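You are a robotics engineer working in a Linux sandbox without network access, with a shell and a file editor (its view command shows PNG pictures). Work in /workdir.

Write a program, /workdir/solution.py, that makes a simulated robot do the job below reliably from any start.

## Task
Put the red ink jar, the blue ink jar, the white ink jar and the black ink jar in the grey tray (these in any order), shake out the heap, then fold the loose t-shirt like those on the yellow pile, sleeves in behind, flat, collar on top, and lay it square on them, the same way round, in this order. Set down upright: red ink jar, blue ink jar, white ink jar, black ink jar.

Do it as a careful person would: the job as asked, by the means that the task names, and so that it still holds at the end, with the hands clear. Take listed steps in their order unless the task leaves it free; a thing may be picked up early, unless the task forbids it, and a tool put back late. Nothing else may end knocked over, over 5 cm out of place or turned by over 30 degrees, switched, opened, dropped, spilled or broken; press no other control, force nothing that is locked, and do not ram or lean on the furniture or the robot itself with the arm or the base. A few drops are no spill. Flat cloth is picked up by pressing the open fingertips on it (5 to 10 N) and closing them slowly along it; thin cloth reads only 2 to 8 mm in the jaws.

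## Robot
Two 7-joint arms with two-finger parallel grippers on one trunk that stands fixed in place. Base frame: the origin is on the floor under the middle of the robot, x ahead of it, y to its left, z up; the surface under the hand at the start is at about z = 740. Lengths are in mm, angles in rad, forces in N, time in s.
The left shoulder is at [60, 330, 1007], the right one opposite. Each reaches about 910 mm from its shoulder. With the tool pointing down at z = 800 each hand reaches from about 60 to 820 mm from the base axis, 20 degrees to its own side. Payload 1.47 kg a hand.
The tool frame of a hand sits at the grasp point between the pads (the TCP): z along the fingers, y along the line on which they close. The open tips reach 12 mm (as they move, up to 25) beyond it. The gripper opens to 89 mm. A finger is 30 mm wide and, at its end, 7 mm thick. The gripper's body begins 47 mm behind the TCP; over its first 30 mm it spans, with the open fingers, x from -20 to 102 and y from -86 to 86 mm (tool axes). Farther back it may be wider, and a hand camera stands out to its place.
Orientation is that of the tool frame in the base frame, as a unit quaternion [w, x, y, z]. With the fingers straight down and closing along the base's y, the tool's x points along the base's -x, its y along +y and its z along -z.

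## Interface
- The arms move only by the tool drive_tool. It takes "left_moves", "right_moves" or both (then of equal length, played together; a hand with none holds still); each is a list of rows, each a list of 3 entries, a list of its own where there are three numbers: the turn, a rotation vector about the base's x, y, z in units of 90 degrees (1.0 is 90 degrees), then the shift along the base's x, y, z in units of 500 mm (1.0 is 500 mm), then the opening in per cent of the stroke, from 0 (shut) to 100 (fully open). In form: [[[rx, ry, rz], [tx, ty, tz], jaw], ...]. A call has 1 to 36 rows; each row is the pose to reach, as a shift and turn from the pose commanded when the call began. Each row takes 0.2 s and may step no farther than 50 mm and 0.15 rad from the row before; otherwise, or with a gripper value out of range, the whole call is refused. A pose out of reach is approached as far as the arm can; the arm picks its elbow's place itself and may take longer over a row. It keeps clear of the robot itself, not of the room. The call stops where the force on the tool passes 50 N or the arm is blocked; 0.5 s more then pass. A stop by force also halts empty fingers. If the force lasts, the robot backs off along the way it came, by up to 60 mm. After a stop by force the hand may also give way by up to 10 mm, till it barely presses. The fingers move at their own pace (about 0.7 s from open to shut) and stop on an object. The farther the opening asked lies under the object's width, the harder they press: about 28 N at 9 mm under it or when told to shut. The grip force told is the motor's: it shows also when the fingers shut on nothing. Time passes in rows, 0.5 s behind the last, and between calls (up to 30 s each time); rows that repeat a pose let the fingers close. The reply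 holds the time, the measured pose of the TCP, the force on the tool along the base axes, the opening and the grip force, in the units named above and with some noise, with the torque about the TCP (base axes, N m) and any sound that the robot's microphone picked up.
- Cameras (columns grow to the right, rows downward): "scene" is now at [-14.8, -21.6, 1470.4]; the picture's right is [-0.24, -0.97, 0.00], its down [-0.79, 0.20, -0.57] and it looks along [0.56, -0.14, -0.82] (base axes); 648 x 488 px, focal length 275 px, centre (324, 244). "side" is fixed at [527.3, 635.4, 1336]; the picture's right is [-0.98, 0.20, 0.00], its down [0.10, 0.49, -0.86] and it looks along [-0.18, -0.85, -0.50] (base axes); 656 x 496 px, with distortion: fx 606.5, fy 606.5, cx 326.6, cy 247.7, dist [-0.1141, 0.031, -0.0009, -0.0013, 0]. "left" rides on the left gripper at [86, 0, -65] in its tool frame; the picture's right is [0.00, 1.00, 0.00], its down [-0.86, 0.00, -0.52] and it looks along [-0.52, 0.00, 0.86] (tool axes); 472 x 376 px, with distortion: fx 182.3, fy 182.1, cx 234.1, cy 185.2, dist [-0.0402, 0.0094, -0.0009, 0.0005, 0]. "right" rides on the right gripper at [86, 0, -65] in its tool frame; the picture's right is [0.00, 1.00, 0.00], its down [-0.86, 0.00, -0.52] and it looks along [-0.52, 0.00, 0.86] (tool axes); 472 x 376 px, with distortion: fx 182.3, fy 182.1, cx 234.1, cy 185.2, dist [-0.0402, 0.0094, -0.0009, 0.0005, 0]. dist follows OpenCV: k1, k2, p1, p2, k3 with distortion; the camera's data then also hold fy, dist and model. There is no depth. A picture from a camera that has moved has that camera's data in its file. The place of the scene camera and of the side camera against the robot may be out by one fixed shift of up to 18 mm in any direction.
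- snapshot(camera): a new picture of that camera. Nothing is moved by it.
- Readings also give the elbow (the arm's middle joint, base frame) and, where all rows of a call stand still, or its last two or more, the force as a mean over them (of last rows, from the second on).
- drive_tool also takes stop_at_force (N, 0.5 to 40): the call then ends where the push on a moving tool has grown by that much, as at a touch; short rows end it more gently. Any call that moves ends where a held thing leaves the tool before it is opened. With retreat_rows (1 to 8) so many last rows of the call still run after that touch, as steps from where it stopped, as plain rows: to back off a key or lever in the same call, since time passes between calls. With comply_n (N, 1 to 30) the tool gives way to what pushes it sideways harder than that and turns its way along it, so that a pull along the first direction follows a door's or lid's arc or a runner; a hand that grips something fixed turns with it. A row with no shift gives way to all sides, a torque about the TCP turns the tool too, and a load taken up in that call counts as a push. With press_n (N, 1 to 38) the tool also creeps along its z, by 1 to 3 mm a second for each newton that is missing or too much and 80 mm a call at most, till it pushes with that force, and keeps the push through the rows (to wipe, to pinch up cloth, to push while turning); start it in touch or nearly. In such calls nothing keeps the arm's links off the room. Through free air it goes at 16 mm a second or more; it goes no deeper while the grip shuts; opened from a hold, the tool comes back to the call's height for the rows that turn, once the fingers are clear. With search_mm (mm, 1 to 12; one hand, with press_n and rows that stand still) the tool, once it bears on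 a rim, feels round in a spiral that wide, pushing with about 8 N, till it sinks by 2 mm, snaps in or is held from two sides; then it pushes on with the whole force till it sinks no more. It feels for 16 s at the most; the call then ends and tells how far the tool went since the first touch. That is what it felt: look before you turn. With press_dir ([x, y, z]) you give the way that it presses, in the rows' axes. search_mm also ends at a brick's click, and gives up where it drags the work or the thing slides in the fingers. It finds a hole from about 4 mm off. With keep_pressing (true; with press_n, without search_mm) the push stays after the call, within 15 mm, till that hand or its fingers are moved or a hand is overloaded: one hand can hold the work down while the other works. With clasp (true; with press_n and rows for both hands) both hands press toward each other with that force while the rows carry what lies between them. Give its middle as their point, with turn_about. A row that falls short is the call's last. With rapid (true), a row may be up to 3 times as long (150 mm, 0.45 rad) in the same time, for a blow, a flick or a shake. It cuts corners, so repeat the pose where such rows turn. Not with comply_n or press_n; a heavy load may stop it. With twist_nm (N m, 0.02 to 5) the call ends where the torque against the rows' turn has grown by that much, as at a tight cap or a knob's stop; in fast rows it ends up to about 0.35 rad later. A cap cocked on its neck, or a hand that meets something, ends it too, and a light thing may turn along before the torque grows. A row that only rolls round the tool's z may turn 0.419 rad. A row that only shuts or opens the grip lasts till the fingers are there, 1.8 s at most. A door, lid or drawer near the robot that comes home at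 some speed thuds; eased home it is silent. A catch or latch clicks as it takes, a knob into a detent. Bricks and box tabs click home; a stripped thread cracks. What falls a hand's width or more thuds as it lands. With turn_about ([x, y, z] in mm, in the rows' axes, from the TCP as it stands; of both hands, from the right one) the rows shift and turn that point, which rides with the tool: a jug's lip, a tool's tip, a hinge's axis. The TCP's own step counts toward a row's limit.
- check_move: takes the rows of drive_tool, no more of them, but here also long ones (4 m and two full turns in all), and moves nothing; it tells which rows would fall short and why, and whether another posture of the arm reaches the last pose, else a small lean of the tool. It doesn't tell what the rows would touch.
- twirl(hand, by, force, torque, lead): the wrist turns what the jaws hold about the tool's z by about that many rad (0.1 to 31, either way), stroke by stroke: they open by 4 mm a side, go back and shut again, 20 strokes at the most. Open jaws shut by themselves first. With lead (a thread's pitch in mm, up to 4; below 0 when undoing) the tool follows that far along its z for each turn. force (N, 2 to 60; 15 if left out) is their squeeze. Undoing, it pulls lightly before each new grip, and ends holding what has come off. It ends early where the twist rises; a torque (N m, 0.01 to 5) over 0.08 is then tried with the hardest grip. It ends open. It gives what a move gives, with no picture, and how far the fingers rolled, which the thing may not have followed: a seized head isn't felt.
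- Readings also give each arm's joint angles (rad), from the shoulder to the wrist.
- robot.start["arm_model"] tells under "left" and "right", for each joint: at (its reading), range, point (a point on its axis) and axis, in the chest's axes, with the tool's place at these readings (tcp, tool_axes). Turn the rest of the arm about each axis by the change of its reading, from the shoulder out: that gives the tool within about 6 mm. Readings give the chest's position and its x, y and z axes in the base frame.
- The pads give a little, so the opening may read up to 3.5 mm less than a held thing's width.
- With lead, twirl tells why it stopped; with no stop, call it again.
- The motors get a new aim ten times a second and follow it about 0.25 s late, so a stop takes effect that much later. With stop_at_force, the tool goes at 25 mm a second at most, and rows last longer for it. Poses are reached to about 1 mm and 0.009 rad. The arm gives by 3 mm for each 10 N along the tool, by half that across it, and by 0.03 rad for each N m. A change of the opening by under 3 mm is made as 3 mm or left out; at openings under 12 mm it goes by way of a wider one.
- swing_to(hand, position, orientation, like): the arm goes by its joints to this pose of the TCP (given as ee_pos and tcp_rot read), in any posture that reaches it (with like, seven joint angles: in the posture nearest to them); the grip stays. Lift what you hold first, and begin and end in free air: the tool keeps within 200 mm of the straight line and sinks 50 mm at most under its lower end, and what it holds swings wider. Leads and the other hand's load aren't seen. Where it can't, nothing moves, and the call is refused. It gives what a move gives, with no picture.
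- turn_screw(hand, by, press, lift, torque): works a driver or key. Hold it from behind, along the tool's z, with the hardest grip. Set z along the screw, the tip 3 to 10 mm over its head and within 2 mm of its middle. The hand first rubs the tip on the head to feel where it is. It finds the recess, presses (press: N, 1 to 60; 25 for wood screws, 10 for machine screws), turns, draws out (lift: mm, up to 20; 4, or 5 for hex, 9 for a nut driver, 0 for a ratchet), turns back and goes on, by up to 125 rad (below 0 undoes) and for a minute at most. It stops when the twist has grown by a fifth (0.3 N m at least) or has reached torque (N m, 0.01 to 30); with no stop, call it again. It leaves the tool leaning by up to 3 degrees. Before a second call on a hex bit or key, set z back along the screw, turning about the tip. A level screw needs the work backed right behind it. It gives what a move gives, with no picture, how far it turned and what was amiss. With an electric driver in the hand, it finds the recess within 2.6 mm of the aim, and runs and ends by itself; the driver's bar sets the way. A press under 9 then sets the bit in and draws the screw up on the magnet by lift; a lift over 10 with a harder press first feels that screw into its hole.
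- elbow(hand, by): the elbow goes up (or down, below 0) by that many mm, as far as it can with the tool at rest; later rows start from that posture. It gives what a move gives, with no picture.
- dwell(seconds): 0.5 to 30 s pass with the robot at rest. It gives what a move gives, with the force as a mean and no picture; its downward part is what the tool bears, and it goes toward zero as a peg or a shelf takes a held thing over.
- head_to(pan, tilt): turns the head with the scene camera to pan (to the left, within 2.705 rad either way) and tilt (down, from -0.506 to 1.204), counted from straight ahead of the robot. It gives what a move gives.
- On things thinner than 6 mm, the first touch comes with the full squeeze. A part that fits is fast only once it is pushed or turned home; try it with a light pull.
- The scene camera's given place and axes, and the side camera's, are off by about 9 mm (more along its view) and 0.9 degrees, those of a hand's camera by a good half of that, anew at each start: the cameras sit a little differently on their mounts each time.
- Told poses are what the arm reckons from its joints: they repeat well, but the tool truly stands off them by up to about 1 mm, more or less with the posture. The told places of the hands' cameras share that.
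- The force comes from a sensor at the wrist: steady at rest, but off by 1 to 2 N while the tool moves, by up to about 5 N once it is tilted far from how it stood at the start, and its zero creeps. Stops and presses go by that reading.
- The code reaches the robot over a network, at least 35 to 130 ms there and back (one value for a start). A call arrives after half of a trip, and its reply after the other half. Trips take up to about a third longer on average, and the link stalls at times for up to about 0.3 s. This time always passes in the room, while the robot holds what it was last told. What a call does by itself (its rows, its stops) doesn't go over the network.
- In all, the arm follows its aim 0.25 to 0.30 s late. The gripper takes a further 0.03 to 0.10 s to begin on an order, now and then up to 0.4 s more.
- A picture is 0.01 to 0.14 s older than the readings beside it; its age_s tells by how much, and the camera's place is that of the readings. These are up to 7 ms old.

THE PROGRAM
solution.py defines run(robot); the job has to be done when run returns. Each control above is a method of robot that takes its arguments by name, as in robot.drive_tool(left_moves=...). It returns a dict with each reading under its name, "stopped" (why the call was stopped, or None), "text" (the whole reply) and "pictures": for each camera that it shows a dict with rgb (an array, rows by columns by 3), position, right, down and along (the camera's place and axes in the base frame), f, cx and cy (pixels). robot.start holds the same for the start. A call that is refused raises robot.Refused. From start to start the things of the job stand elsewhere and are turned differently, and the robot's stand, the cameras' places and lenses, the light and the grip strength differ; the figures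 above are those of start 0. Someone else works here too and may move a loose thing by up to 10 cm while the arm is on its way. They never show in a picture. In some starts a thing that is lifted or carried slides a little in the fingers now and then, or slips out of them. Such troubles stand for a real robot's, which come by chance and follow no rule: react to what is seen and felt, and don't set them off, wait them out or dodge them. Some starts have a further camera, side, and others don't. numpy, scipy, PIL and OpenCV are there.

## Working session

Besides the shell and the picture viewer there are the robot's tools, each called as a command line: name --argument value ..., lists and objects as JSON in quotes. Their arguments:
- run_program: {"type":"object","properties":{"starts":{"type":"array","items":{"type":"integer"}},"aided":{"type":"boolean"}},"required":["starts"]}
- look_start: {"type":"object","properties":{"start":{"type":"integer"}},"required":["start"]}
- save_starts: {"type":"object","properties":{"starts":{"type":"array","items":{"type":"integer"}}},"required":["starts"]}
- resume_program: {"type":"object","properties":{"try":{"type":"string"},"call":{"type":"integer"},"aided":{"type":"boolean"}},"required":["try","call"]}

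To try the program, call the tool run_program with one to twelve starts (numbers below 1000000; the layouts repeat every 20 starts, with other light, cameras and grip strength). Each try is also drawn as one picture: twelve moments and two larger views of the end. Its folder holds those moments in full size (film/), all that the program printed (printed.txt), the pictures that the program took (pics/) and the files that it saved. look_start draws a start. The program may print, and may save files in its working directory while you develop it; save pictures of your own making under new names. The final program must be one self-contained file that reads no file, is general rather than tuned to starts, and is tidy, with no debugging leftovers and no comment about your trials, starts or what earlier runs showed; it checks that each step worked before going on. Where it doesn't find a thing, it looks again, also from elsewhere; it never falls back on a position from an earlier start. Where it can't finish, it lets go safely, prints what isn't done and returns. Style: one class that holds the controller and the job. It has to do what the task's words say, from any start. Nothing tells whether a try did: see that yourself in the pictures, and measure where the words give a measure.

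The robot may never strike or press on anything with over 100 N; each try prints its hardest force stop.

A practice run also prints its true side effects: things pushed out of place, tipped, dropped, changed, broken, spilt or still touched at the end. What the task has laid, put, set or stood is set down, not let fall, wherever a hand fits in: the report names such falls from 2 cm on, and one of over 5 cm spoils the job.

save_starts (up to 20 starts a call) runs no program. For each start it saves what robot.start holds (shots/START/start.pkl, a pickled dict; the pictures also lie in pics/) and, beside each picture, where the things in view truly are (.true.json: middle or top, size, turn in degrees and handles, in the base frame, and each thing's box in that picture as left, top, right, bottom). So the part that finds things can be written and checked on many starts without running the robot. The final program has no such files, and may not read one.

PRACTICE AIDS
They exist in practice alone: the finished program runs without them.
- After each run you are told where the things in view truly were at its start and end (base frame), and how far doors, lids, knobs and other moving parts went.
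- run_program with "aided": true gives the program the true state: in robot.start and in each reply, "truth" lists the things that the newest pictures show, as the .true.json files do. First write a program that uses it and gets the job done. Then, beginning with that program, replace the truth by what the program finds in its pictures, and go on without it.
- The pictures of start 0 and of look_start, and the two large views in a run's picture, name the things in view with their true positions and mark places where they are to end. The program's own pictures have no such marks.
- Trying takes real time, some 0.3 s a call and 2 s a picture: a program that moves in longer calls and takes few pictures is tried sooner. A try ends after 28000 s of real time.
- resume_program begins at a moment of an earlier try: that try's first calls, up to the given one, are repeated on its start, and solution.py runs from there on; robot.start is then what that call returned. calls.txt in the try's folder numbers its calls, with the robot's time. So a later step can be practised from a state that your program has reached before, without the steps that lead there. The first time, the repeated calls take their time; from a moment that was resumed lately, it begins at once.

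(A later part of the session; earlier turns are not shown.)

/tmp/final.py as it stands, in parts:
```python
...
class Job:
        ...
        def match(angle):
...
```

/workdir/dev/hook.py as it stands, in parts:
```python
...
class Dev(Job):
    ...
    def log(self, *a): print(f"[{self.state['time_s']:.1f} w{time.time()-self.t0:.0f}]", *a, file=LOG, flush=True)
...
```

```bash
cd /workdir; python - <<'E'
import re,ast,glob,numpy as np
rows=[]
for d in sorted(glob.glob('runs/0[12][0-9]*')):
    try: T=open(d+'/log.txt').read().replace('np.float64','')
    except: continue
    if int(d[5:8])<16: continue
    v='';prev=[]
    for l in T.splitlines():
        m=re.match(r'\[(\S+) w\d+\] +(.*)',l)
        if not m: continue
        x=m.group(2)
        if x.startswith('P ') or x.startswith('AGAIN'): v=(re.findall(r"'v': '(\w+)'",x) or ['D' if '016' in d else 'H'])[0]
        if x.startswith('pinch<take_edge'): pin=re.findall(r' o(\S+) g(\S+)',x); pos=[eval(q) for q in re.findall(r'\| [LR] (\[[^\]]*\])',x)]; first=True
        if x.startswith('lay_on_pile') and first: hang=re.findall(r' o(\S+) g',x); first=False
        if x.startswith(('half','laid')):
            D=[ast.literal_eval(q) for q in re.findall(r'\{[^{}]*\}',x)]
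            if len(D)<2: continue
            if x.startswith('half'): w=D[0]['width']; hc=D[1]['own_corners']; cen=D[0]['centre']; continue
            if len(D)<3 or '025' in d: continue
            c=np.array(D[2]['centre'][:2]); t=np.radians(D[2]['yaw']+90); s=np.array([-np.sin(t),np.cos(t)])
            o=np.array(D[1]['own_corners']); rows.append((v=='D',f"{d[5:]} {v} w{w:.0f} span {pos[0][1]-pos[1][1]} pinch {pin[0][0]} {pin[1][0]} hang {hang[0]} {hang[1]}  corners {(o[0,:2]-c)@s:4.0f} {(o[1,:2]-c)@s:4.0f}",float(hang[0])))
for r in sorted(rows,key=lambda r:(r[0],r[2])): print(r[1])
E
```

```text
022_start88 A w175 span 143 pinch 3.6 6.7 hang 3.1 6.1  corners  104  -59
022_start89 B w175 span 133 pinch 4.8 6.5 hang 4.3 6.5  corners   43  -49
022_start88 A w179 span 147 pinch 5.2 6.7 hang 4.4 6.3  corners   61  -51
022_start82 C w176 span 144 pinch 5.5 6.4 hang 4.8 5.3  corners   63  -42
022_start86 A w176 span 142 pinch 5.2 7.6 hang 4.8 7.2  corners   59  -30
022_start88 B w174 span 133 pinch 6.3 6.3 hang 5.2 5.7  corners  102  -51
022_start80 C w170 span 138 pinch 6.4 8.0 hang 5.6 7.6  corners   48  -45
022_start85 B w167 span 124 pinch 6.5 6.5 hang 5.6 6.5  corners   58  -44
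022_start81 B w179 span 138 pinch 6.1 7.6 hang 5.7 7.1  corners   60  -39
022_start86 B w168 span 126 pinch 6.4 7.6 hang 6.0 7.2  corners   62  -35
022_start91 C w166 span 135 pinch 7.0 7.0 hang 6.4 6.7  corners   33  -34
022_start95 A w181 span 149 pinch 7.1 6.9 hang 6.4 6.4  corners   22  -71
023_start62 H w178 span 146 pinch 7.2 7.2 hang 6.4 6.8  corners   58  -48
022_start89 C w174 span 141 pinch 6.8 5.5 hang 6.5 5.2  corners   46  -55
022_start90 B w170 span 127 pinch 6.8 8.1 hang 6.5 7.3  corners   31  -54
019_start62 H w178 span 136 pinch 7.2 7.2 hang 6.8 7.2  corners   62  -65
020_start62 H w178 span 146 pinch 7.2 7.5 hang 6.8 7.2  corners   69  -65
022_start80 A w175 span 141 pinch 7.2 6.8 hang 6.8 6.0  corners   60  -70
022_start82 A w173 span 140 pinch 7.3 6.4 hang 6.8 5.9  corners   39  -60
022_start84 A w166 span 133 pinch 7.2 6.1 hang 6.8 5.8  corners   57  -60
022_start92 C w179 span 146 pinch 7.7 6.4 hang 6.8 5.9  corners   47  -54
018_start62 H w175 span 132 pinch 7.5 7.2 hang 7.2 6.8  corners   69  -34
022_start90 C w165 span 135 pinch 8.1 7.3 hang 7.3 6.8  corners   34  -43
021_start62 H w178 span 145 pinch 8.8 6.8 hang 8.5 6.8  corners   59  -59
016_start62 D w178 span 136 pinch 6.0 7.5 hang 5.6 6.8  corners   45  -25
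016_start77 D w181 span 140 pinch 6.1 6.7 hang 5.7 6.3  corners   45  -39
016_start76 D w177 span 133 pinch 6.8 8.8 hang 6.5 7.6  corners   25  -28
016_start63 D w175 span 132 pinch 6.7 8.4 hang 6.7 7.1  corners   28  -21
022_start81 D w184 span 148 pinch 7.6 6.7 hang 6.7 4.8  corners   51  -54
016_start71 D w175 span 134 pinch 6.8 7.6 hang 6.8 6.4  corners   37  -30
016_start78 D w178 span 135 pinch 7.1 8.8 hang 6.8 8.2  corners   25  -29
022_start85 D w173 span 139 pinch 7.7 6.5 hang 7.1 5.6  corners   20  -18
022_start95 D w172 span 139 pinch 7.6 6.9 hang 7.1 6.0  corners   32  -35
016_start64 D w170 span 127 pinch 7.2 7.2 hang 7.2 6.8  corners   49  -29
016_start69 D w176 span 134 pinch 7.6 7.6 hang 7.2 6.8  corners   20  -39
016_start70 D w173 span 129 pinch 7.6 6.5 hang 7.3 5.9  corners   31  -48
022_start92 D w178 span 145 pinch 7.3 6.8 hang 7.3 6.4  corners   32  -47
016_start74 D w187 span 144 pinch 8.8 6.5 hang 7.5 5.4  corners   32  -35
022_start81 D w176 span 143 pinch 8.0 7.1 hang 7.6 6.3  corners   37  -32
016_start67 D w178 span 136 pinch 8.4 8.8 hang 8.0 8.0  corners   38  -29
016_start78 D w175 span 132 pinch 8.5 7.5 hang 8.2 7.1  corners   39  -19
022_start91 D w176 span 143 pinch 9.0 6.1 hang 8.3 5.8  corners   62  -17
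016_start79 D w182 span 138 pinch 8.8 6.0 hang 8.4 5.2  corners   39  -22
```

View /tmp/a.png

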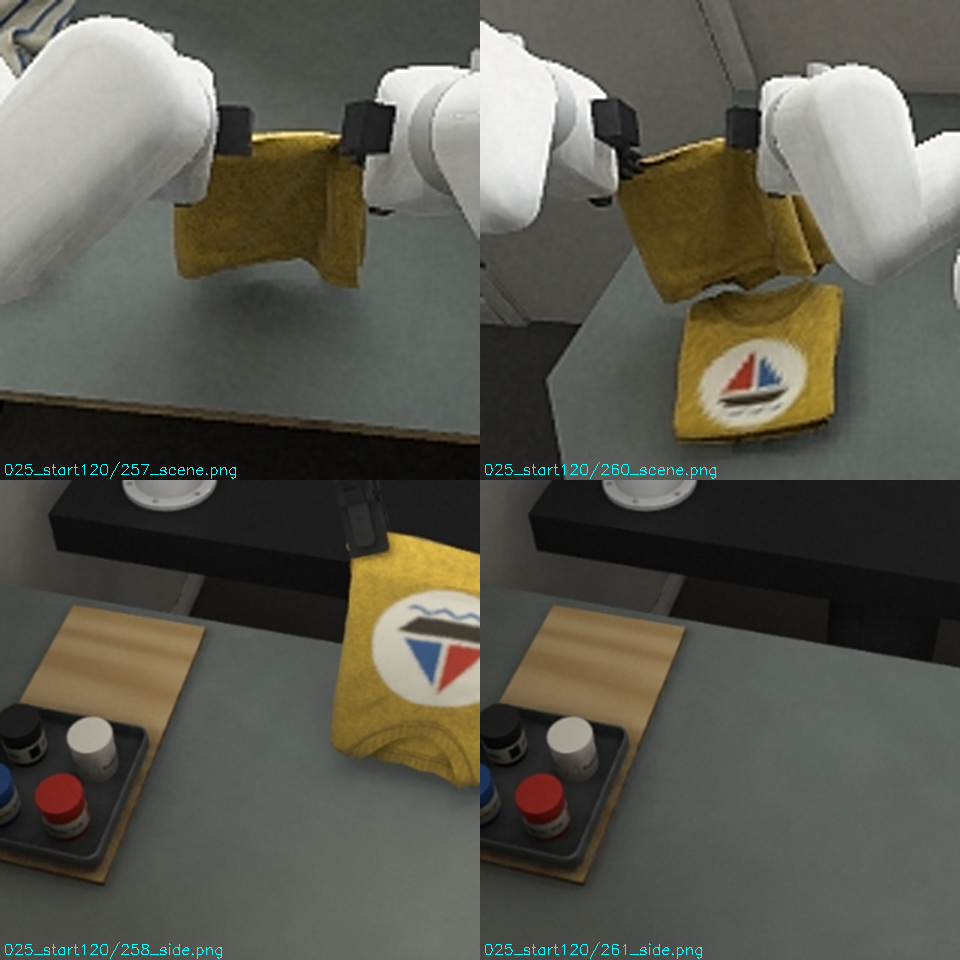

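```bash
cd /workdir; ls; cat dev/params.py; cat src/f_fold.py
```

```text
__pycache__
dev
old
pics
runs
shots
solution.py
src
start0

PARAMS = {}
RESUME = {'table': {'left': 739.8, 'right': 739.8}, 'mount': {'right': [0, 0, 0, 0, 0, 0], 'left': [3.155995816153449, 0.21933142214266976, -7.822301165772824, 0.5985013248341637, 0.20015979108688658, 0.10386604329118736]}, 'pile': {'centre': [508.847902383353, 425.74837956157216], 'ahead': [0.9605686362577798, 0.2780429733653941], 'width': 177.60329952161925, 'length': 211.4787219792591, 'top': 780}, 'lane': 60.0, 'edges': (-190, 310)}
WHAT = 'lay'
RP = {'peek': [[4], []], 'L': 216.26557839047513}
ARM = {'left': {'at': [0.4393, 0.14626, 0.25988, 1.46468, -0.0377, 1.53554, -2.44329], 'range': [[-3.05433, 3.05433], [-2.02458, 2.05949], [-3.05433, 3.05433], [-0.05236, 3.15905], [-3.05433, 3.05433], [-1.65806, 3.10669], [-3.05433, 3.05433]], 'point': [[60.0, 330.0, 0.0], [60.0, 330.0, 0.0], [98.7, 311.8, 289.9], [138.3, 278.3, 282.5], [404.6, 58.8, 347.8], [404.6, 58.8, 347.8], [462.8, 10.0, 250.7]], 'axis': [[0.0, 0.0, -1.0], [0.4253, 0.905, 0.0], [-0.1319, 0.062, -0.9893], [0.6411, 0.7665, -0.0375], [-0.7657, 0.6422, 0.0354], [0.6426, 0.7662, 0.0002], [0.0, -0.0003, 1.0]], 'slides': [False, False, False, False, False, False, False], 'tcp': [462.8, 10.0, 100.9], 'tool_axes': [[-1.0, -0.0004, 0.0], [-0.0004, 1.0, 0.0003], [0.0, 0.0003, -1.0]]}, 'right': {'at': [-1.06535, -0.68033, 0.76044, 2.22896, 0.45187, 1.4556, 2.65709], 'range': [[-3.05433, 3.05433], [-2.02458, 2.05949], [-3.05433, 3.05433], [-0.05236, 3.15905], [-3.05433, 3.05433], [-1.65806, 3.10669], [-3.05433, 3.05433]], 'point': [[60.0, -330.0, 0.0], [60.0, -330.0, 0.0], [-29.3, -168.7, 227.8], [16.7, -177.1, 251.7], [340.7, -309.3, 281.6], [340.7, -309.3, 281.6], [408.0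, -344.7, 184.7]], 'axis': [[0.0, 0.0, 1.0], [0.875, 0.4842, 0.0], [-0.3046, 0.5504, 0.7773], [0.3746, 0.8196, -0.4336], [0.8791, -0.4625, -0.1148], [0.4656, 0.885, 0.0002], [0.0003, 0.0001, -1.0]], 'slides': [False, False, False, False, False, False, False], 'tcp': [408.0, -344.6, 34.9], 'tool_axes': [[-1.0, -0.0002, -0.0003], [-0.0002, 1.0, 0.0001], [0.0003, 0.0001, -1.0]]}}
    # ------------------------------------------------------------------- folding

    def arc(self, hand, grasp, end, lean, rise, rows, turn=0.0):
        """Poses that carry pinched cloth over a fold, low enough to leave it slack."""
        start, yaw, first_lean, _ = grasp
        peak = 0.375 * np.linalg.norm(end - start)
        poses = []
        for part in np.arange(1, rows + 1) / rows:
            done = (part + np.sin(np.pi * part / 2) ** 2) / 2
            poses.append(self.tips_at(hand, start + (end - start) * done, peak * np.sin(np.pi * part) + rise * part,
                                      yaw + turn * done, first_lean + (lean - first_lean) * done))
        return poses

    def side_fold(self, hand, frame, side, reach, station, crease, lean=0.0, dodge=0.0):
        """A grasp at a side of the shirt, leaning toward the hem, and the arc that folds it in about a crease.
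        As the arc begins, the hand also leans by `dodge` to the left, which takes its wrist to the right."""
        outward, ahead = side * frame["across"], -frame["along"]
        grasp = self.edge_grasp(hand, self.place(frame, side * reach, station), outward, 180, lean=ahead * lean)
        spot, yaw, first_lean, _ = grasp
        end = spot - outward * 2 * (reach - BITE - crease)
        last_lean = self.reach_lean(hand, end - 30 * outward, lean=ahead * lean, line=ahead)
        rise = 7 if hand == "left" else 12
        return grasp, self.arc(hand, (spot, yaw, first_lean + [0, dodge], outward), end, last_lean, rise, 8)

    def fold_side(self, shirt, frame, side, deeper):
        """Fold one side in: the right hand takes it at the sleeve's seam and makes room, then the left one takes
        the hem's corner.  Both grasps lie deeper in by some mm."""
        stations, _, reach = self.sides(shirt, frame, 15, SHOULDER_STATION, side)
        outward, crease = side * frame["across"], self.pile["width"] / 2
        at_sleeve = min(np.median(reach[np.abs(stations - SLEEVE_SEAM[1]) < 16]), SLEEVE_SEAM[0])
        at_hem = np.median(reach[stations < 40])
        seam, seam_arc = self.side_fold("right", frame, side, at_sleeve - deeper, SLEEVE_SEAM[1], crease - 4,
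                                        dodge=16 * (side > 0))
        corner, corner_arc = self.side_fold("left", frame, side, at_hem - deeper, 18 + deeper, crease + 3, lean=22)
        self.travel(left=self.rest_pose("left") + [0, 110 * (side + 1), 0, 0, 0, 0, 0])
        if not self.pinch({"right": seam}, jaw=30):
            return False
        self.move({"right": seam_arc[1:2]})
        self.move({"left": [self.tips_at("left", corner[0], 150, *corner[1:3], 36)]}, FAST)
        if not self.pinch({"left": corner}):
            self.move({"right": [seam_arc[0], self.tips_at("right", seam[0], 8, *seam[1:3])]})
            self.let_go({"right": outward}, 20, back=0)
            return False
        self.move({"left": corner_arc, "right": seam_arc[1:2] + seam_arc[1:]})
        self.let_go(dict.fromkeys(HANDS, -outward))
        return True

    def refit(self, shirt, frame, side):
        """The frame again, from the hem and a side that is still open."""
        stations, _, reach = self.sides(shirt, frame, 25, 200, side)
        frame = self.centred(frame, stations, side * (reach - frame["half"]), half=frame["half"])
        return dict(frame, origin=self.place(frame, 0, np.median(self.ends(shirt, frame, 0, 130, side)[1])))

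    def strip_frame(self, shirt, frame):
        """The frame of the strip that is left when both sides are folded in."""
        stations, low, high = self.sides(shirt, frame, 20, 380)
        self.log('  strip', low[::12].round().tolist(), high[::12].round().tolist())
        frame = self.centred(frame, stations, (low + high) / 2, half=np.median(high - low) / 2)
        _, hem, collar = self.ends(shirt, frame, -70, 70)
        hem, collar = np.median(hem), np.percentile(collar, 85)
        return dict(frame, origin=self.place(frame, 0, hem), length=collar - hem)

    def fold_in_half(self, shirt, frame, deeper):
        """Carry the strip's hem over to its collar, so that the part with the collar is as long as the pile.
        The hands take the hem's corners aslant, which lets them lean away from the shoulders to reach them."""
        along, bite = frame["along"], HEM_BITE + deeper
        crease = frame["length"] - self.pile["length"] - FOLD_ALLOWANCE
        grasps, paths = {}, {}
        for hand in HANDS:
            across, slant = SIDE[hand] * max(frame["half"] - 12, 74), SIDE[hand] * SLANT
            edge = self.place(frame, across, np.median(self.ends(shirt, frame, across - 15, across + 15)[1]))
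            outward = self.heading(self.bearing(-along) + slant)
            grasps[hand] = self.edge_grasp(hand, edge, outward, 180 + 90 * SIDE[hand], bite)
            spot = grasps[hand][0]
            end = spot + along * 2 * (crease - (spot - frame["origin"]) @ along)
            paths[hand] = self.arc(hand, grasps[hand], end, -20 * along, 20, 12, turn=-slant)
        if not self.pinch(grasps, jaw=bite + 20, height=1):
            return False
        self.move(paths)
        self.let_go(dict.fromkeys(HANDS, along), 35)
        return True

    def is_square(self, packet):
        """Whether a folded shirt has about the pile's size, with nothing that sticks out of its rectangle."""
        axes = np.array([packet["ahead"], self.left_of(packet["ahead"])])
        size = np.array([packet["length"], packet["width"]])
        beyond = (np.abs((packet["outline"] - packet["centre"]) @ axes.T) - size / 2).max()
        self.log('  misfit', round(beyond), round(packet['width']), round(packet['length']))
        return beyond < 15 and np.abs(size - [self.pile["length"], self.pile["width"]]).max() < 25

    def look_at_packet(self, ahead):
        """The folded shirt in the lane, its collar toward `ahead`, if it is square and face down; else None."""
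        shirt = self.look_at_shirt(15)
        if shirt is None or self.shows_print(shirt):
            return None
        packet = dict(shirt, **self.rectangle(shirt, self.rectangle(shirt, ahead)["ahead"]))
        self.log('half', self.brief(packet), self.tr())
        return packet if self.is_square(packet) else None

    def fold_sides(self, shirt, frame):
        """Fold both sides onto the back; returns the strip and its frame if its edges are straight, else None."""
        for side in (-1, 1):
            for deeper in (0, 6, 12):
                folded = self.fold_side(shirt, frame, side, deeper)
                shirt = self.look_at_shirt(5)
                if shirt is None:
                    return None
                if folded:
                    break
                frame = self.refit(shirt, frame, side)
            frame = self.refit(shirt, frame, 1) if side < 0 else self.strip_frame(shirt, frame)
            reach = self.sides(shirt, frame, 15, SHOULDER_STATION, side)[2]
            self.log('side', side, folded, reach[::9].round().tolist(), self.brief(frame), self.tr())
            if np.abs(reach - self.pile["width"] / 2).max() > 25:
                return None
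        return shirt, frame

    def fold_strip(self, shirt, frame):
        """Fold the strip in half; returns the folded shirt if it is neat, else None."""
        for deeper in (0, 8, 16):
            if self.fold_in_half(shirt, frame, deeper):
                return self.look_at_packet(frame["along"])
            shirt = self.look_at_shirt(5)
            if shirt is None:
                break
            frame = self.strip_frame(shirt, frame)
        return None

    # --------------------------------------------------------- laying on the pile

    def longest_draw(self, corner, ahead, hang, height):
        """How far ahead of a corner of the pile the right hand gets at a height, up to the shirt's hang."""
        lean = LAY_LEAN[0] * ahead + SLANT * self.left_of(ahead)
        for draw in np.arange(hang, hang / 2, -5):
            xy = corner + ahead * draw
            if self.reaches("right", xy, height, self.reach_lean("right", xy, height, lean, most=14)):
                return draw
        return hang / 2

    def lay_on_pile(self, packet):
        """Hang the folded shirt from the corners of its fold and draw it onto the pile, collar first and face up.
        The right hand has to slant to reach the pile; it does so from the start, so as not to twist the cloth."""
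        outward, half = -packet["ahead"], max(packet["width"] / 2 - 20, 64)
        fold = packet["centre"] + outward * packet["length"] / 2
        turn, line = self.bearing(outward), self.left_of(outward)
        grasps = {hand: self.edge_grasp(hand, fold + SIDE[hand] * half * line, outward, 180 + 90 * SIDE[hand],
                                        PACKET_BITE, (hand == "right") * SLANT * line) for hand in HANDS}
        self.travel()
        if not self.take_edge(grasps, turn, jaw=PACKET_BITE + 22, height=3, over=80):
            return False
        hang, top = packet["length"] - PACKET_BITE, self.pile["top"] - self.table["left"]
        high = hang + top + self.P.get('high', 25)
        lift = [self.holding(fold - outward * (PACKET_BITE + 0.4 * hang * part), high * part, half, turn,
                             LAY_LEAN[0] * part, SLANT) for part in (0.1, 0.3, 0.65, 1)]
        ahead, turn = self.pile["ahead"], self.bearing(self.pile["ahead"])
        near = self.pile["centre"] - ahead * (packet["length"] / 2 - PACKET_BITE + 8)
        draw = self.longest_draw(near - self.left_of(ahead) * half, ahead, hang, hang + top)
        self.log('  run', round(draw), round(hang))
        over = self.holding(near + ahead * draw, high, half, turn, LAY_LEAN[0], SLANT)
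        rows = self.P.get('ease', 0)
        carry = [{hand: lift[-1][hand] + (over[hand] - lift[-1][hand]) * np.sin(np.pi / 2 * row / rows) ** 2
                  for hand in HANDS} for row in range(1, rows + 1)]
        if not self.sweep(lift + carry + [over] * self.P.get('wait', 6)):
            self.set_down()
            return False
        self.sweep([self.holding(near + ahead * min(draw, hang * (1 - part)),
                                 top + 5 + hang * (1 - part) + 10 * np.sin(np.pi * part), half, turn,
                                 np.interp(part, [0, 1], LAY_LEAN), SLANT) for part in np.arange(0, 11) / 10])
        self.let_go(dict.fromkeys(HANDS, -ahead), 30, back=15)
        return True

    def pile_views(self):
        """Pictures from above the pile's right edge, its middle and its left edge."""
        height, aside = self.pile["top"] - self.table["left"] + 260, 85 * self.left_of(self.pile["ahead"])
        return [self.look_from("left", self.viewpoint("left", self.pile["centre"] + [25, 0] + side * aside, height,
                                                      lean=(12, -10 * side))) for side in (-1, 0, 1)]

    def overhang(self, pictures):
        """How far cloth sticks out or hangs down beyond the sides of the pile."""
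        centre, aside = self.pile["centre"], self.left_of(self.pile["ahead"])
        right, _, left = ((self.cloth_pieces(picture, self.pile["top"], centre, 200)[0]["outline"] - centre) @ aside
                          for picture in pictures)
        self.log('  overhang', round(-right.min() - self.pile["width"] / 2), round(left.max() - self.pile["width"] / 2))
        return max(-right.min(), left.max()) - self.pile["width"] / 2

    def height_on_pile(self, pictures):
        """How high the shirt on the pile rises over the others: at each place, the level
        at which pictures from different sides agree best."""
        centre, base = self.pile["centre"], self.pile["top"]
        levels, discord = np.arange(10, 76, 1.5), []
        for level in levels:
            views = [self.top_view(picture, base + level, centre, 66)[0] for picture in pictures]
            details = [view - cv2.GaussianBlur(view, (0, 0), 6) for view in views]
            discord.append(cv2.GaussianBlur(np.var(details, 0).sum(-1), (0, 0), 5))
        sure = np.min(discord, 0) < 0.3 * np.mean(discord, 0)
        self.log('  thick', sure.mean().round(2), sure.any() and np.percentile(levels[np.argmin(discord, 0)[sure]], [50, 90, 97, 100]), self.tr()['top_z'] - base)
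        return np.percentile(levels[np.argmin(discord, 0)[sure]], 97) if sure.any() else 0.0

    def lies_on_pile(self):
        """Whether the shirt lies square and flat on the pile, the same way round, with its print in the middle."""
        top = self.folded_shirt(self.pile["centre"], self.pile["top"] + 15)
        self.log('laid', self.brief(top), self.tr(), self.tr('folded yellow t-shirt'))
        if top is None or not self.is_square(top):
            return False
        aside = ((top["red"].mean(0) + top["blue"].mean(0)) / 2 - top["centre"]) @ self.left_of(top["ahead"])
        self.log('  aside', round(aside))
        if (abs(aside) > 20 or top["ahead"] @ self.pile["ahead"] < np.cos(np.radians(10))
                or np.linalg.norm(top["centre"] - self.pile["centre"]) > 15):
            return False
        pictures = self.pile_views()
        return self.overhang(pictures) < 20 and self.height_on_pile(pictures) < HIGHEST_FOLD

    def take_off_pile(self):
        """Bring whatever lies loose on the pile back to the lane, by its collar or else by its middle."""
        height = self.pile["top"] - self.table["left"] + 2
        for ahead in (self.pile["length"] / 2 - 20, 0):
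            if self.draw_out(self.pile["centre"] + ahead * self.pile["ahead"], height):
                return
```

```bash
cd /workdir; ls src dev old runs; wc -l src/*; cat src/a_head.py src/b_*.py
```

```text
dev:
base0.py
base1.py
build.sh
cam.py
ed.py
ev.py
exp.py
fin.py
final.py
flap.py
hemset.py
hf.py
ho.py
hook.py
kin.py
kmock.py
lg.py
lg.sh
m1.png
m2.png
mock.py
mont.py
params.py
pk.py
r1.py
res.py
res2.py
rv.py
seq.py
sq2.py
st.py
stages.py
sv.py
t1.py
t2.py
t22.py
t3.py
t_hem.py
t_hem2.py
t_jars.py
t_mock.py
t_over.py
t_pol.py
t_room.py
t_same.py
t_st.py
t_st2.py
t_st3.py
t_swap.py
t_wall.py
tab.py
view.py
x.py

old:
final_017.py
final_024.py
src009
src010
src012
src013
src014
src015
src016
src017
src022
src024

runs:
002_start1
003_start0
004_start0
004_start1
004_start4
004_start6
005_start0
005_start1
005_start4
006_start0
006_start1
006_start11
006_start13
006_start2
006_start3
006_start6
006_start7
007_start0
007_start1
007_start10
007_start12
007_start2
007_start3
007_start5
007_start8
008_start0
008_start1
008_start2
008_start3
008_start4
008_start5
008_start6
008_start8
009_start0
009_start1
009_start10
009_start11
009_start12
009_start2
009_start3
009_start4
009_start5
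009_start6
009_start7
009_start8
010_start0
010_start1
010_start10
010_start11
010_start12
010_start2
010_start3
010_start4
010_start6
010_start7
010_start8
010_start9
011_start0
011_start1
011_start13
011_start14
011_start16
011_start18
011_start19
011_start3
011_start4
011_start6
011_start7
011_start9
012_start0
012_start1
012_start10
012_start13
012_start16
012_start2
012_start3
012_start4
012_start5
012_start6
012_start8
012_start9
013_start20
013_start22
013_start23
013_start24
013_start25
013_start27
013_start29
013_start30
013_start31
013_start34
013_start36
013_start38
014_start22
015_start40
015_start41
015_start42
015_start44
015_start45
015_start46
015_start48
015_start49
015_start52
015_start53
015_start55
015_start59
016_start62
016_start63
016_start64
016_start67
016_start69
016_start70
016_start71
016_start74
016_start76
016_start77
016_start78
016_start79
017_start100
017_start101
017_start104
017_start105
017_start106
017_start107
017_start108
017_start109
017_start111
017_start113
017_start114
017_start119
018_start62
019_start62
020_start62
021_start62
022_start80
022_start81
022_start82
022_start84
022_start85
022_start86
022_start88
022_start89
022_start90
022_start91
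022_start92
022_start95
023_start62
024_start120
024_start121
024_start122
024_start123
024_start124
024_start125
024_start126
024_start127
024_start128
024_start129
024_start130
024_start131
025_start120

src:
a_head.py
b_vision.py
c_jars.py
d_pile.py
e_shake.py
f_fold.py
  260 src/a_head.py
  186 src/b_vision.py
  171 src/c_jars.py
   76 src/d_pile.py
  353 src/e_shake.py
  218 src/f_fold.py
 1264 total
"""Put four ink jars in the tray, shake out a t-shirt, fold it and lay it on the pile.

Lengths are in mm and angles in degrees, in the robot's base frame.  A pose is the
array [x, y, z, yaw, lean_x, lean_y, jaw]: the TCP, the turn about the vertical (at 180
the fingers close along y and the camera is on the far side), how far the fingers lean
from straight down toward +x and +y, and the opening.
"""
import cv2
import numpy as np
from scipy.optimize import least_squares
from scipy.spatial.transform import Rotation

STEPS = ("put the ink jars in the tray", "shake out the heap", "fold the t-shirt", "lay it square on the pile")

HANDS = ("left", "right")
SIDE = {"left": 1, "right": -1}
TABLE_GUESS = 740.0
JAW_OPEN = 89.0
FAST = 140.0
CLEAR = 135.0
PIXEL = 1.5
SHOULDER = (60.0, 330.0, 1007.0)
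TIP_TO_WRIST = 272.0
WRIST_OFFSET = 76.0
REACH = 632.0

JAR_COLOURS = ("red", "blue", "white", "black")
JAR_RADIUS = 21.0
LID_HEIGHT = 60.0
TRAY_HALF = 75.0
TRAY_RIM = 34.0
SLOT_OFFSET = 35.0

HEM_WIDTH = 318.0
SHIRT_LENGTH = (414.0, 450.0)
SHOULDER_STATION = 375.0
SLEEVE_SEAM = (178.0, 322.0)
BITE = 18.0
END_BITE = 38.0
HEM_BITE = 26.0
PACKET_BITE = 28.0
HEM_INSET = 14.0
HANG_X = 520.0
STRETCH_HEIGHT = 280.0
SHAKE_HEIGHT = 430.0
FOLD_ALLOWANCE = 14.0
SLANT = 22.0
LAY_LEAN = (38.0, 30.0)
HIGHEST_FOLD = 46.0


class Job:
    """The controller of both arms, the perception and the steps of the job."""

    def __init__(self, robot):
        self.robot = robot
        self.state = dict(robot.start)
        self.aim = {hand: self.measured(hand, 0.0, JAW_OPEN) for hand in HANDS}
        self.table = dict.fromkeys(HANDS, TABLE_GUESS)
        self.mount = {hand: np.zeros(6) for hand in HANDS}
        self.grey = {}
        self.grip_yaw = dict.fromkeys(HANDS, 180.0)
        self.pile = None
        self.lane = None
        self.lane_edges = None
        self.tray_side = np.zeros((0, 2))
        self.done = 0

    # ------------------------------------------------------------------ geometry

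    @staticmethod
    def unit(vector):
        return np.asarray(vector, float) / np.linalg.norm(vector)

    @staticmethod
    def heading(angle):
        return np.array([np.cos(np.radians(angle)), np.sin(np.radians(angle))])

    @staticmethod
    def bearing(vector):
        return np.degrees(np.arctan2(vector[1], vector[0]))

    @staticmethod
    def left_of(vector):
        return np.array([-vector[1], vector[0]])

    @staticmethod
    def orientation(yaw, lean_x, lean_y):
        lean = Rotation.from_rotvec([lean_y, -lean_x, 0], degrees=True)
        return lean * Rotation.from_euler("yz", [180, yaw], degrees=True)

    @staticmethod
    def tip_length(jaw):
        """How far the fingertips reach beyond the TCP at an opening."""
        return np.interp(jaw, [0, 15, 30, 45, 60, 75, 89], [25.2, 25.7, 25.4, 24.1, 21.4, 17.6, 12.7])

    def yaw_along(self, direction, near):
        """The yaw nearest to `near` at which the fingers close along a direction."""
        return near + (self.bearing(direction) - near + 180) % 180 - 90

    @staticmethod
    def pose(x, y, z, yaw=180.0, lean=(0, 0), jaw=0.0):
        return np.array([x, y, z, yaw, *lean, jaw], float)

    def tips_at(self, hand, xy, height, yaw, lean=(0, 0), jaw=0.0):
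        """The pose with the fingertips over xy and their lowest corner at a height over the table."""
        axes = self.orientation(yaw, *lean).as_matrix()
        reach = axes[:, 2] * self.tip_length(jaw)
        corner = abs(axes[2, 0]) * 13 + abs(axes[2, 1]) * (jaw / 2 + 5)
        return self.pose(*(xy - reach[:2]), self.table[hand] + height + corner - reach[2], yaw, lean, jaw)

    def tips(self, hand):
        """Where a hand's fingertips are: their xy, and their lowest corner's height over the table."""
        aim = self.aim[hand]
        offset = aim[:3] - self.tips_at(hand, np.zeros(2), 0, aim[3], aim[4:6], aim[6])[:3]
        return offset[:2], offset[2]

    @staticmethod
    def shoulder(hand):
        return np.multiply(SHOULDER, [1, SIDE[hand], 1])

    def reaches(self, hand, xy, height, lean):
        """Whether an arm is long enough to put its fingertips at a place with a lean."""
        fingers = self.orientation(0, *lean).apply([0, 0, 1])
        wrist = np.array([*xy, self.table[hand] + height]) - TIP_TO_WRIST * fingers - self.shoulder(hand)
        return np.hypot(wrist @ fingers, np.linalg.norm(np.cross(wrist, fingers)) - WRIST_OFFSET) < REACH

    def reach_lean(self, hand, xy, height=0.0, lean=(0, 0), line=None, most=50):
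        """A lean, added to as far as the arm needs it to reach a place: along a line, or away from the shoulder."""
        offset = xy - self.shoulder(hand)[:2]
        line = self.unit(offset) if line is None else line * np.sign(line @ offset)
        leans = [lean + line * more for more in range(most + 1)]
        return next((each for each in leans if self.reaches(hand, xy, height, each)), leans[-1])

    def reaching(self, hand, xy, height, yaw, lean=(0, 0), jaw=0.0):
        """The pose with the fingertips at a place, leaning more if the arm needs it."""
        return self.tips_at(hand, xy, height, yaw, self.reach_lean(hand, xy, height, lean), jaw)

    def shifted(self, hand, dx=0.0, dy=0.0, dz=0.0, jaw=None):
        pose = self.aim[hand] + [dx, dy, dz, 0, 0, 0, 0]
        if jaw is not None:
            pose[6] = jaw
        return pose

    # -------------------------------------------------------------------- motion

    def measured(self, hand, near_yaw, jaw):
        w, x, y, z = self.state[f"{hand}_tcp_rot"]
        turn = Rotation.from_quat([x, y, z, w])
        fingers = turn.apply([0, 0, 1])
        level = max(np.hypot(*fingers[:2]), 1e-9)
        lean = fingers[:2] / level * np.degrees(np.arctan2(level, -fingers[2]))
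        yaw = -(self.orientation(0, *lean).inv() * turn).as_rotvec(degrees=True)[2]
        return self.pose(*self.state[f"{hand}_ee_pos"], near_yaw + (yaw - near_yaw + 180) % 360 - 180, lean, jaw)

    def move(self, paths, step=45.0, **options):
        """Drive the hands together through their lists of poses; True if they got to the end."""
        rapid = step > 50
        turn_step = 22.0 if rapid else 7.5
        tracks = {hand: [self.aim[hand]] for hand in paths}
        for goals in zip(*paths.values()):
            legs = {hand: goal - tracks[hand][-1] for hand, goal in zip(paths, goals)}
            rows = max(max(np.linalg.norm(leg[:3]) / step, np.linalg.norm(leg[3:6]) / turn_step)
                       for leg in legs.values())
            rows = max(1, int(np.ceil(rows - 1e-6)))
            for hand, leg in legs.items():
                tracks[hand] += list(tracks[hand][-1] + np.outer(np.arange(1, rows + 1) / rows, leg))
        if rapid:
            options["rapid"] = True
        length = len(next(iter(tracks.values())))
        return all(self.play({hand: track[first:first + 36] for hand, track in tracks.items()}, options)
                   for first in range(1, length, 36))

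    def play(self, tracks, options):
        moves = {}
        for hand, track in tracks.items():
            undo = self.orientation(*self.aim[hand][3:6]).inv()
            moves[f"{hand}_moves"] = [[((self.orientation(*pose[3:6]) * undo).as_rotvec() / (np.pi / 2)).tolist(),
                                       ((pose[:3] - self.aim[hand][:3]) / 500).tolist(),
                                       float(np.clip(100 * pose[6] / JAW_OPEN, 0, 100))] for pose in track]
        self.state.update(self.robot.drive_tool(**moves, **options))
        now = {hand: self.measured(hand, (self.aim[hand][3] + track[-1][3]) / 2, track[-1][6])
               for hand, track in tracks.items()}
        arrived = not self.state["stopped"] and all(
            np.linalg.norm(now[hand][:3] - track[-1][:3]) < 13 and np.linalg.norm(now[hand][3:6] - track[-1][3:6]) < 6
            for hand, track in tracks.items())
        for hand, track in tracks.items():
            self.aim[hand] = track[-1].copy() if arrived else now[hand]
        return arrived

    def opening(self, hand):
        return self.state[f"{hand}_opening"]

    def raise_elbows(self):
        """Bring an elbow that has wandered to a side back up, where it is clear of the wall and the other arm."""
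        for hand in HANDS:
            aside = self.left_of(self.unit(self.aim[hand][:2] - self.shoulder(hand)[:2]))
            if abs((self.state[f"{hand}_elbow"] - self.shoulder(hand))[:2] @ aside) > 60:
                self.state.update(self.robot.elbow(hand=hand, by=200))

    def rest_pose(self, hand):
        return self.pose(470, 45 + SIDE[hand] * 295, self.table[hand] + 260, jaw=self.aim[hand][6])

    def raised(self, hand, height):
        """The pose that has a hand's fingertips straight above where they are, at least at a height."""
        (xy, now), aim = self.tips(hand), self.aim[hand]
        return self.reaching(hand, xy, max(height, now), aim[3], aim[4:6], aim[6])

    def posture(self, hand, goal):
        """Joint angles for a pose.  The upper arm points at a far hand; for a near hand, which puts the elbow
        behind the shoulder, it stays straight ahead, so that the elbow does not swing out to the wall."""
        model = self.robot.start["arm_model"][hand]
        offset = goal[:2] - self.shoulder(hand)[:2]
        turn = -SIDE[hand] * np.radians(self.bearing(offset))
        first = np.interp(np.linalg.norm(offset), [400, 520], [min(turn, 0.08), turn])

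        def misfit(angles):
            arm, shift = Rotation.identity(), np.array(self.state["chest position"], float)
            for axis, point, change in zip(model["axis"], model["point"], np.r_[first, angles] - model["at"]):
                joint = Rotation.from_rotvec(self.unit(axis) * change)
                arm, shift = arm * joint, shift + arm.apply(point - joint.apply(point))
            tool = arm * Rotation.from_matrix(np.transpose(model["tool_axes"]))
            return np.r_[(shift + arm.apply(model["tcp"]) - goal[:3]) / 300,
                         (tool * self.orientation(*goal[3:6]).inv()).as_rotvec()]

        guess = [0, turn - first, 2, 0, 1.2, turn + SIDE[hand] * np.radians(goal[3] - 180)]
        return [float(angle) for angle in (first, *least_squares(misfit, guess).x)]

    def swing(self, hand, goal):
        """Take an arm by its joints to a pose."""
        quaternion = np.roll(self.orientation(*goal[3:6]).as_quat(), 1)
        try:
            self.state.update(self.robot.swing_to(hand=hand, position=goal[:3].tolist(),
                                                  orientation=quaternion.tolist(), like=self.posture(hand, goal)))
        except self.robot.Refused:
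            return
        now = self.measured(hand, goal[3], self.aim[hand][6])
        self.aim[hand] = np.r_[goal[:6], now[6]] if np.linalg.norm(now[:6] - goal[:6]) < 3 else now

    def travel(self, **goals):
        """Take the hands up clear of the things on the table, and then to their goals or else to rest."""
        goals = {hand: goals.get(hand, self.rest_pose(hand)) for hand in sorted(HANDS, key=lambda hand: hand in goals)}
        if min(self.tips(hand)[1] for hand in HANDS) < CLEAR - 10:
            self.move({hand: [self.raised(hand, CLEAR)] for hand in HANDS}, FAST)
        for hand, goal in goals.items():
            above = goal + [0, 0, max(0, self.table[hand] + CLEAR + 25 - goal[2]), 0, 0, 0, 0]
            if np.linalg.norm(above[:6] - self.aim[hand][:6]) > 5:
                self.swing(hand, above)
        return self.move({hand: [goal, goal] for hand, goal in goals.items()})

    def touch(self, hand, xy, expected):
        """Feel with the shut fingers for a surface at about a height over the table; its z, or None."""
        if not self.travel(**{hand: self.tips_at(hand, xy, max(expected + 60, 100), 180)}):
            return None
        self.move({hand: [self.tips_at(hand, xy, expected + 22, 180)]}, 20)
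        touched = not self.move({hand: [self.shifted(hand, dz=-45)]}, 2, stop_at_force=3)
        z = self.aim[hand][2] - self.tip_length(0) + 0.1 * self.state[f"{hand}_ft_force"][2]
        self.move({hand: [self.shifted(hand, dz=40)]})
        return z if touched else None

    # -------------------------------------------------------------------- vision

    def snapshot(self, camera):
        reply = self.robot.snapshot(camera=camera)
        self.state.update(reply)
        picture = dict(reply["pictures"][camera], mount=self.mount.get(camera, np.zeros(6)))
        picture["free"] = np.ones(picture["rgb"].shape[:2], np.uint8)
        if camera in HANDS:
            self.mask_gripper(picture, camera)
        picture["grey"] = self.table_grey(picture, camera)
        return picture

    def mask_gripper(self, picture, hand):
        """Mark the pixels that the hand's own fingers and body may cover."""
        gap = self.opening(hand) / 2
        tip = self.tip_length(2 * gap) + 6
        parts = [[(x, side * y, z) for x in (-18, 18)
                  for y, z in ((gap - 5, tip), (gap + 13, tip), (gap - 5, -30), (gap + 24, -30))] for side in (1, -1)]
        parts.append([(x, y, z) for x in (-20, 24) for y in (-90, 90) for z in (-30, -50)])
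        pose = self.measured(hand, 0, 0)
        for part in parts:
            pixels = self.project(picture, pose[:3] + self.orientation(*pose[3:6]).apply(part))
            cv2.fillConvexPoly(picture["free"], cv2.convexHull(pixels.astype(np.int32)), 0)

    def viewpoint(self, hand, xy, height, yaw=180.0, lean=(0, 0)):
        """The pose that has a hand's camera over xy at a height over the table."""
        offset = self.orientation(yaw, *lean).apply([86, 0, -65])
        return self.pose(*(np.array([*xy, self.table[hand] + height]) - offset), yaw, lean, JAW_OPEN)

    def look_from(self, hand, pose):
        """Take a picture from a pose, with the other hand out of the way."""
        self.travel(**{hand: pose})
        return self.snapshot(hand)

    @staticmethod
    def camera_frame(picture):
        """A camera's place and axes (as rows), with the correction of its mount."""
        axes = np.array([picture["right"], picture["down"], picture["along"]], float)
        shift, turn = picture["mount"][:3], picture["mount"][3:]
        return picture["position"] + shift @ axes, Rotation.from_rotvec(turn, degrees=True).as_matrix() @ axes

    def project(self, picture, points):
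        place, axes = self.camera_frame(picture)
        local = (points - place) @ axes.T
        depth = np.maximum(local[..., 2], 1e-3)
        x, y = np.clip(local[..., 0] / depth, -3, 3), np.clip(local[..., 1] / depth, -3, 3)
        k1, k2, p1, p2, k3 = picture.get("dist", np.zeros(5))
        r2 = x * x + y * y
        gain = 1 + r2 * (k1 + r2 * (k2 + r2 * k3))
        x, y = x * gain + 2 * p1 * x * y + p2 * (r2 + 2 * x * x), y * gain + p1 * (r2 + 2 * y * y) + 2 * p2 * x * y
        return np.stack([picture["f"] * x + picture["cx"], picture.get("fy", picture["f"]) * y + picture["cy"]], -1)

    def sample(self, picture, xy, z):
        """A picture's colours at a grid of places on a level plane, and where it shows them."""
        pixels = self.project(picture, np.dstack([xy, np.full(xy.shape[:2], z)])).astype(np.float32)
        rgb = cv2.remap(np.asarray(picture["rgb"], np.float32), pixels, None, cv2.INTER_LINEAR,
                        borderMode=cv2.BORDER_REPLICATE)
        return rgb, cv2.remap(picture["free"], pixels, None, cv2.INTER_NEAREST) > 0

    def table_grey(self, picture, camera):
        """The colour in which a camera shows the bare table, from its last picture that had much of it."""
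        grid = np.stack(np.meshgrid(np.arange(330, 800, 5.0), np.arange(-420, 500, 5.0)), -1)
        rgb, valid = self.sample(picture, grid, TABLE_GUESS)
        greyish = valid & (np.ptp(rgb, axis=-1) < 0.33 * rgb.max(-1)) & (rgb.max(-1) > 50)
        if greyish.mean() > 0.15:
            self.grey[camera] = np.median(rgb[greyish], 0)
        return self.grey.get(camera, np.full(3, 120, np.float32))

    def top_view(self, picture, z, centre, half):
        """Resample a picture on a level plane.  Returns the colours, scaled so that the table's grey is 1,
        where they are valid, and the base xy of each cell; columns run along x and rows along y."""
        ticks = np.arange(-half, half + PIXEL / 2, PIXEL)
        xy = np.stack(np.meshgrid(centre[0] + ticks, centre[1] + ticks), -1)
        rgb, valid = self.sample(picture, xy, z)
        return cv2.GaussianBlur(rgb, (0, 0), 0.8) / picture["grey"], valid, xy

    @staticmethod
    def disc(radius):
        size = 2 * int(round(radius / PIXEL)) + 1
        return cv2.getStructuringElement(cv2.MORPH_ELLIPSE, (size, size))

    @staticmethod
    def colour_masks(rgb):
        """Where a top view is yellow, red, blue, white or black."""
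        red, green, blue = np.moveaxis(rgb, -1, 0)
        high, low = rgb.max(-1), rgb.min(-1)
        return {
            "yellow": (green - blue > 0.41 * green + 0.03) & (green > 0.58 * red) & (red > 0.95 * green),
            "red": (red > 1.7 * green + 0.06) & (red > 1.5 * blue + 0.06),
            "blue": (blue > 1.25 * red + 0.04) & (blue > 1.06 * green),
            "white": (low > 1.25) & (high - low < 0.25 * high),
            "grey": (0.75 < low) & (high < 1.25) & (high - low < 0.15),
            "black": (0.2 < high) & (high < 0.68) & (high - low < 0.35 * high + 0.03),
        }

    def cloth_pieces(self, picture, z, centre, half, leave_out=None):
        """The pieces of yellow cloth in a picture, largest first, each with its outline and its print."""
        rgb, valid, xy = self.top_view(picture, z, centre, half)
        masks = self.colour_masks(rgb)
        cloth = (masks["yellow"] & valid).astype(np.uint8)
        if leave_out is not None:
            cv2.fillConvexPoly(cloth, np.round((leave_out - xy[0, 0]) / PIXEL).astype(np.int32), 0)
        cloth = cv2.morphologyEx(cloth, cv2.MORPH_OPEN, self.disc(4))
        hulls = np.zeros_like(cloth)
        for contour in cv2.findContours(cloth, cv2.RETR_EXTERNAL, cv2.CHAIN_APPROX_SIMPLE)[0]:
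            cv2.fillConvexPoly(hulls, cv2.convexHull(contour), 1)
        printed = (masks["white"] | masks["red"] | masks["blue"]) & valid & (hulls > 0)
        cloth = cv2.morphologyEx(cloth | printed, cv2.MORPH_CLOSE, self.disc(3))
        pieces = []
        for contour in cv2.findContours(cloth, cv2.RETR_EXTERNAL, cv2.CHAIN_APPROX_NONE)[0]:
            area = cv2.contourArea(contour, oriented=True) * PIXEL ** 2
            if abs(area) < 8000:
                continue
            inside = cv2.drawContours(np.zeros_like(cloth), [contour], 0, 1, cv2.FILLED) > 0
            cells = contour[::1 if area > 0 else -1, 0]
            piece = {"outline": xy[cells[:, 1], cells[:, 0]], "area": abs(area), "centre": xy[inside].mean(0),
                     "cut": not valid[cv2.dilate(inside.astype(np.uint8), self.disc(3)) > 0].all(),
                     "print": xy[inside & printed], "shade": (np.log(rgb[..., :2].sum(-1) + 0.1), xy[0, 0])}
            for colour in ("red", "blue"):
                piece[colour] = xy[inside & masks[colour]]
            pieces.append(piece)
        return sorted(pieces, key=lambda piece: -piece["area"])

    def calibrate(self, hand, centre, z, find_marks):
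        """Correct a hand camera's mount from several views of two marks that lie at a known height near a place."""
        self.mount[hand] = np.zeros(6)
        pictures, pixels, points = [], [], None
        for yaw, offset, height, lean in ((90, (-60, -50), 200, (0, -12)), (135, (130, -40), 270, (0, 0)),
                                          (180, (-40, 110), 230, (22, 0)), (225, (150, 20), 280, (0, 0)),
                                          (270, (-40, 100), 210, (0, -5))):
            pose = self.viewpoint(hand, centre + offset, z - self.table[hand] + height, yaw, lean)
            picture = self.look_from(hand, pose)
            marks = find_marks(picture)
            if marks is not None:
                points = np.c_[marks, [z, z]]
                pictures.append(picture)
                pixels.append(self.project(picture, points))
        if len(pictures) < 4:
            return False

        def misfit(values):
            mount, marks = values[:6], np.c_[values[6:10].reshape(2, 2), [values[10]] * 2]
            errors = [self.project(dict(picture, mount=mount), marks) - seen for picture, seen in zip(pictures, pixels)]
            return np.r_[np.ravel(errors) / 0.4, mount / [4, 4, 4, 0.4, 0.4, 0.4], (values[10] - z) / 2]

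        fit = least_squares(misfit, np.r_[np.zeros(6), points[:, :2].ravel(), z])
        self.log('  calib', hand, len(pictures), round(z, 1), fit.x.round(2), np.abs(fit.fun).max().round(2))
        if np.abs(fit.fun).max() > 6:
            return False
        self.mount[hand] = fit.x[:6]
        return True

    def feel_table(self):
        """Touch a bare place of the table to learn its height as each arm reckons it."""
        for spot in ((520, 60), (620, 0), (450, 150)):
            picture = self.look_from("left", self.viewpoint("left", spot, 500, lean=(11, 0)))
            rgb, valid, xy = self.top_view(picture, TABLE_GUESS, spot, 400)
            bare = (self.colour_masks(rgb)["grey"] & valid).astype(np.uint8)
            room = cv2.distanceTransform(cv2.morphologyEx(bare, cv2.MORPH_CLOSE, self.disc(3)), cv2.DIST_L2, 5) * PIXEL
            for hand in HANDS:
                room *= np.linalg.norm(xy - self.shoulder(hand)[:2], axis=-1) < 680
            if room.max() > 35:
                heights = {hand: self.touch(hand, xy.reshape(-1, 2)[room.argmax()], 0) for hand in HANDS}
                if all(heights.values()) and np.ptp(list(heights.values())) < 3:
                    self.table = heights
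                    return True
        return False

    @staticmethod
    def profile(outline, origin, along, across, first, last):
        """For stations every 5 mm along an axis: the station and the outline's least and greatest offset."""
        stations, offsets = (outline - origin) @ along, (outline - origin) @ across
        rows = []
        for station in np.arange(first, last + 1, 5.0):
            near = offsets[np.abs(stations - station) < 1.5]
            if len(near):
                rows.append([station, near.min(), near.max()])
        return np.array(rows).reshape(-1, 3).T

    @staticmethod
    def fit_line(stations, offsets):
        """Slope and intercept of a line, little swayed by outliers."""
        fit = least_squares(lambda line: line[0] * stations + line[1] - offsets, [0, np.median(offsets)],
                            loss="cauchy", f_scale=2.0)
        return fit.x
```

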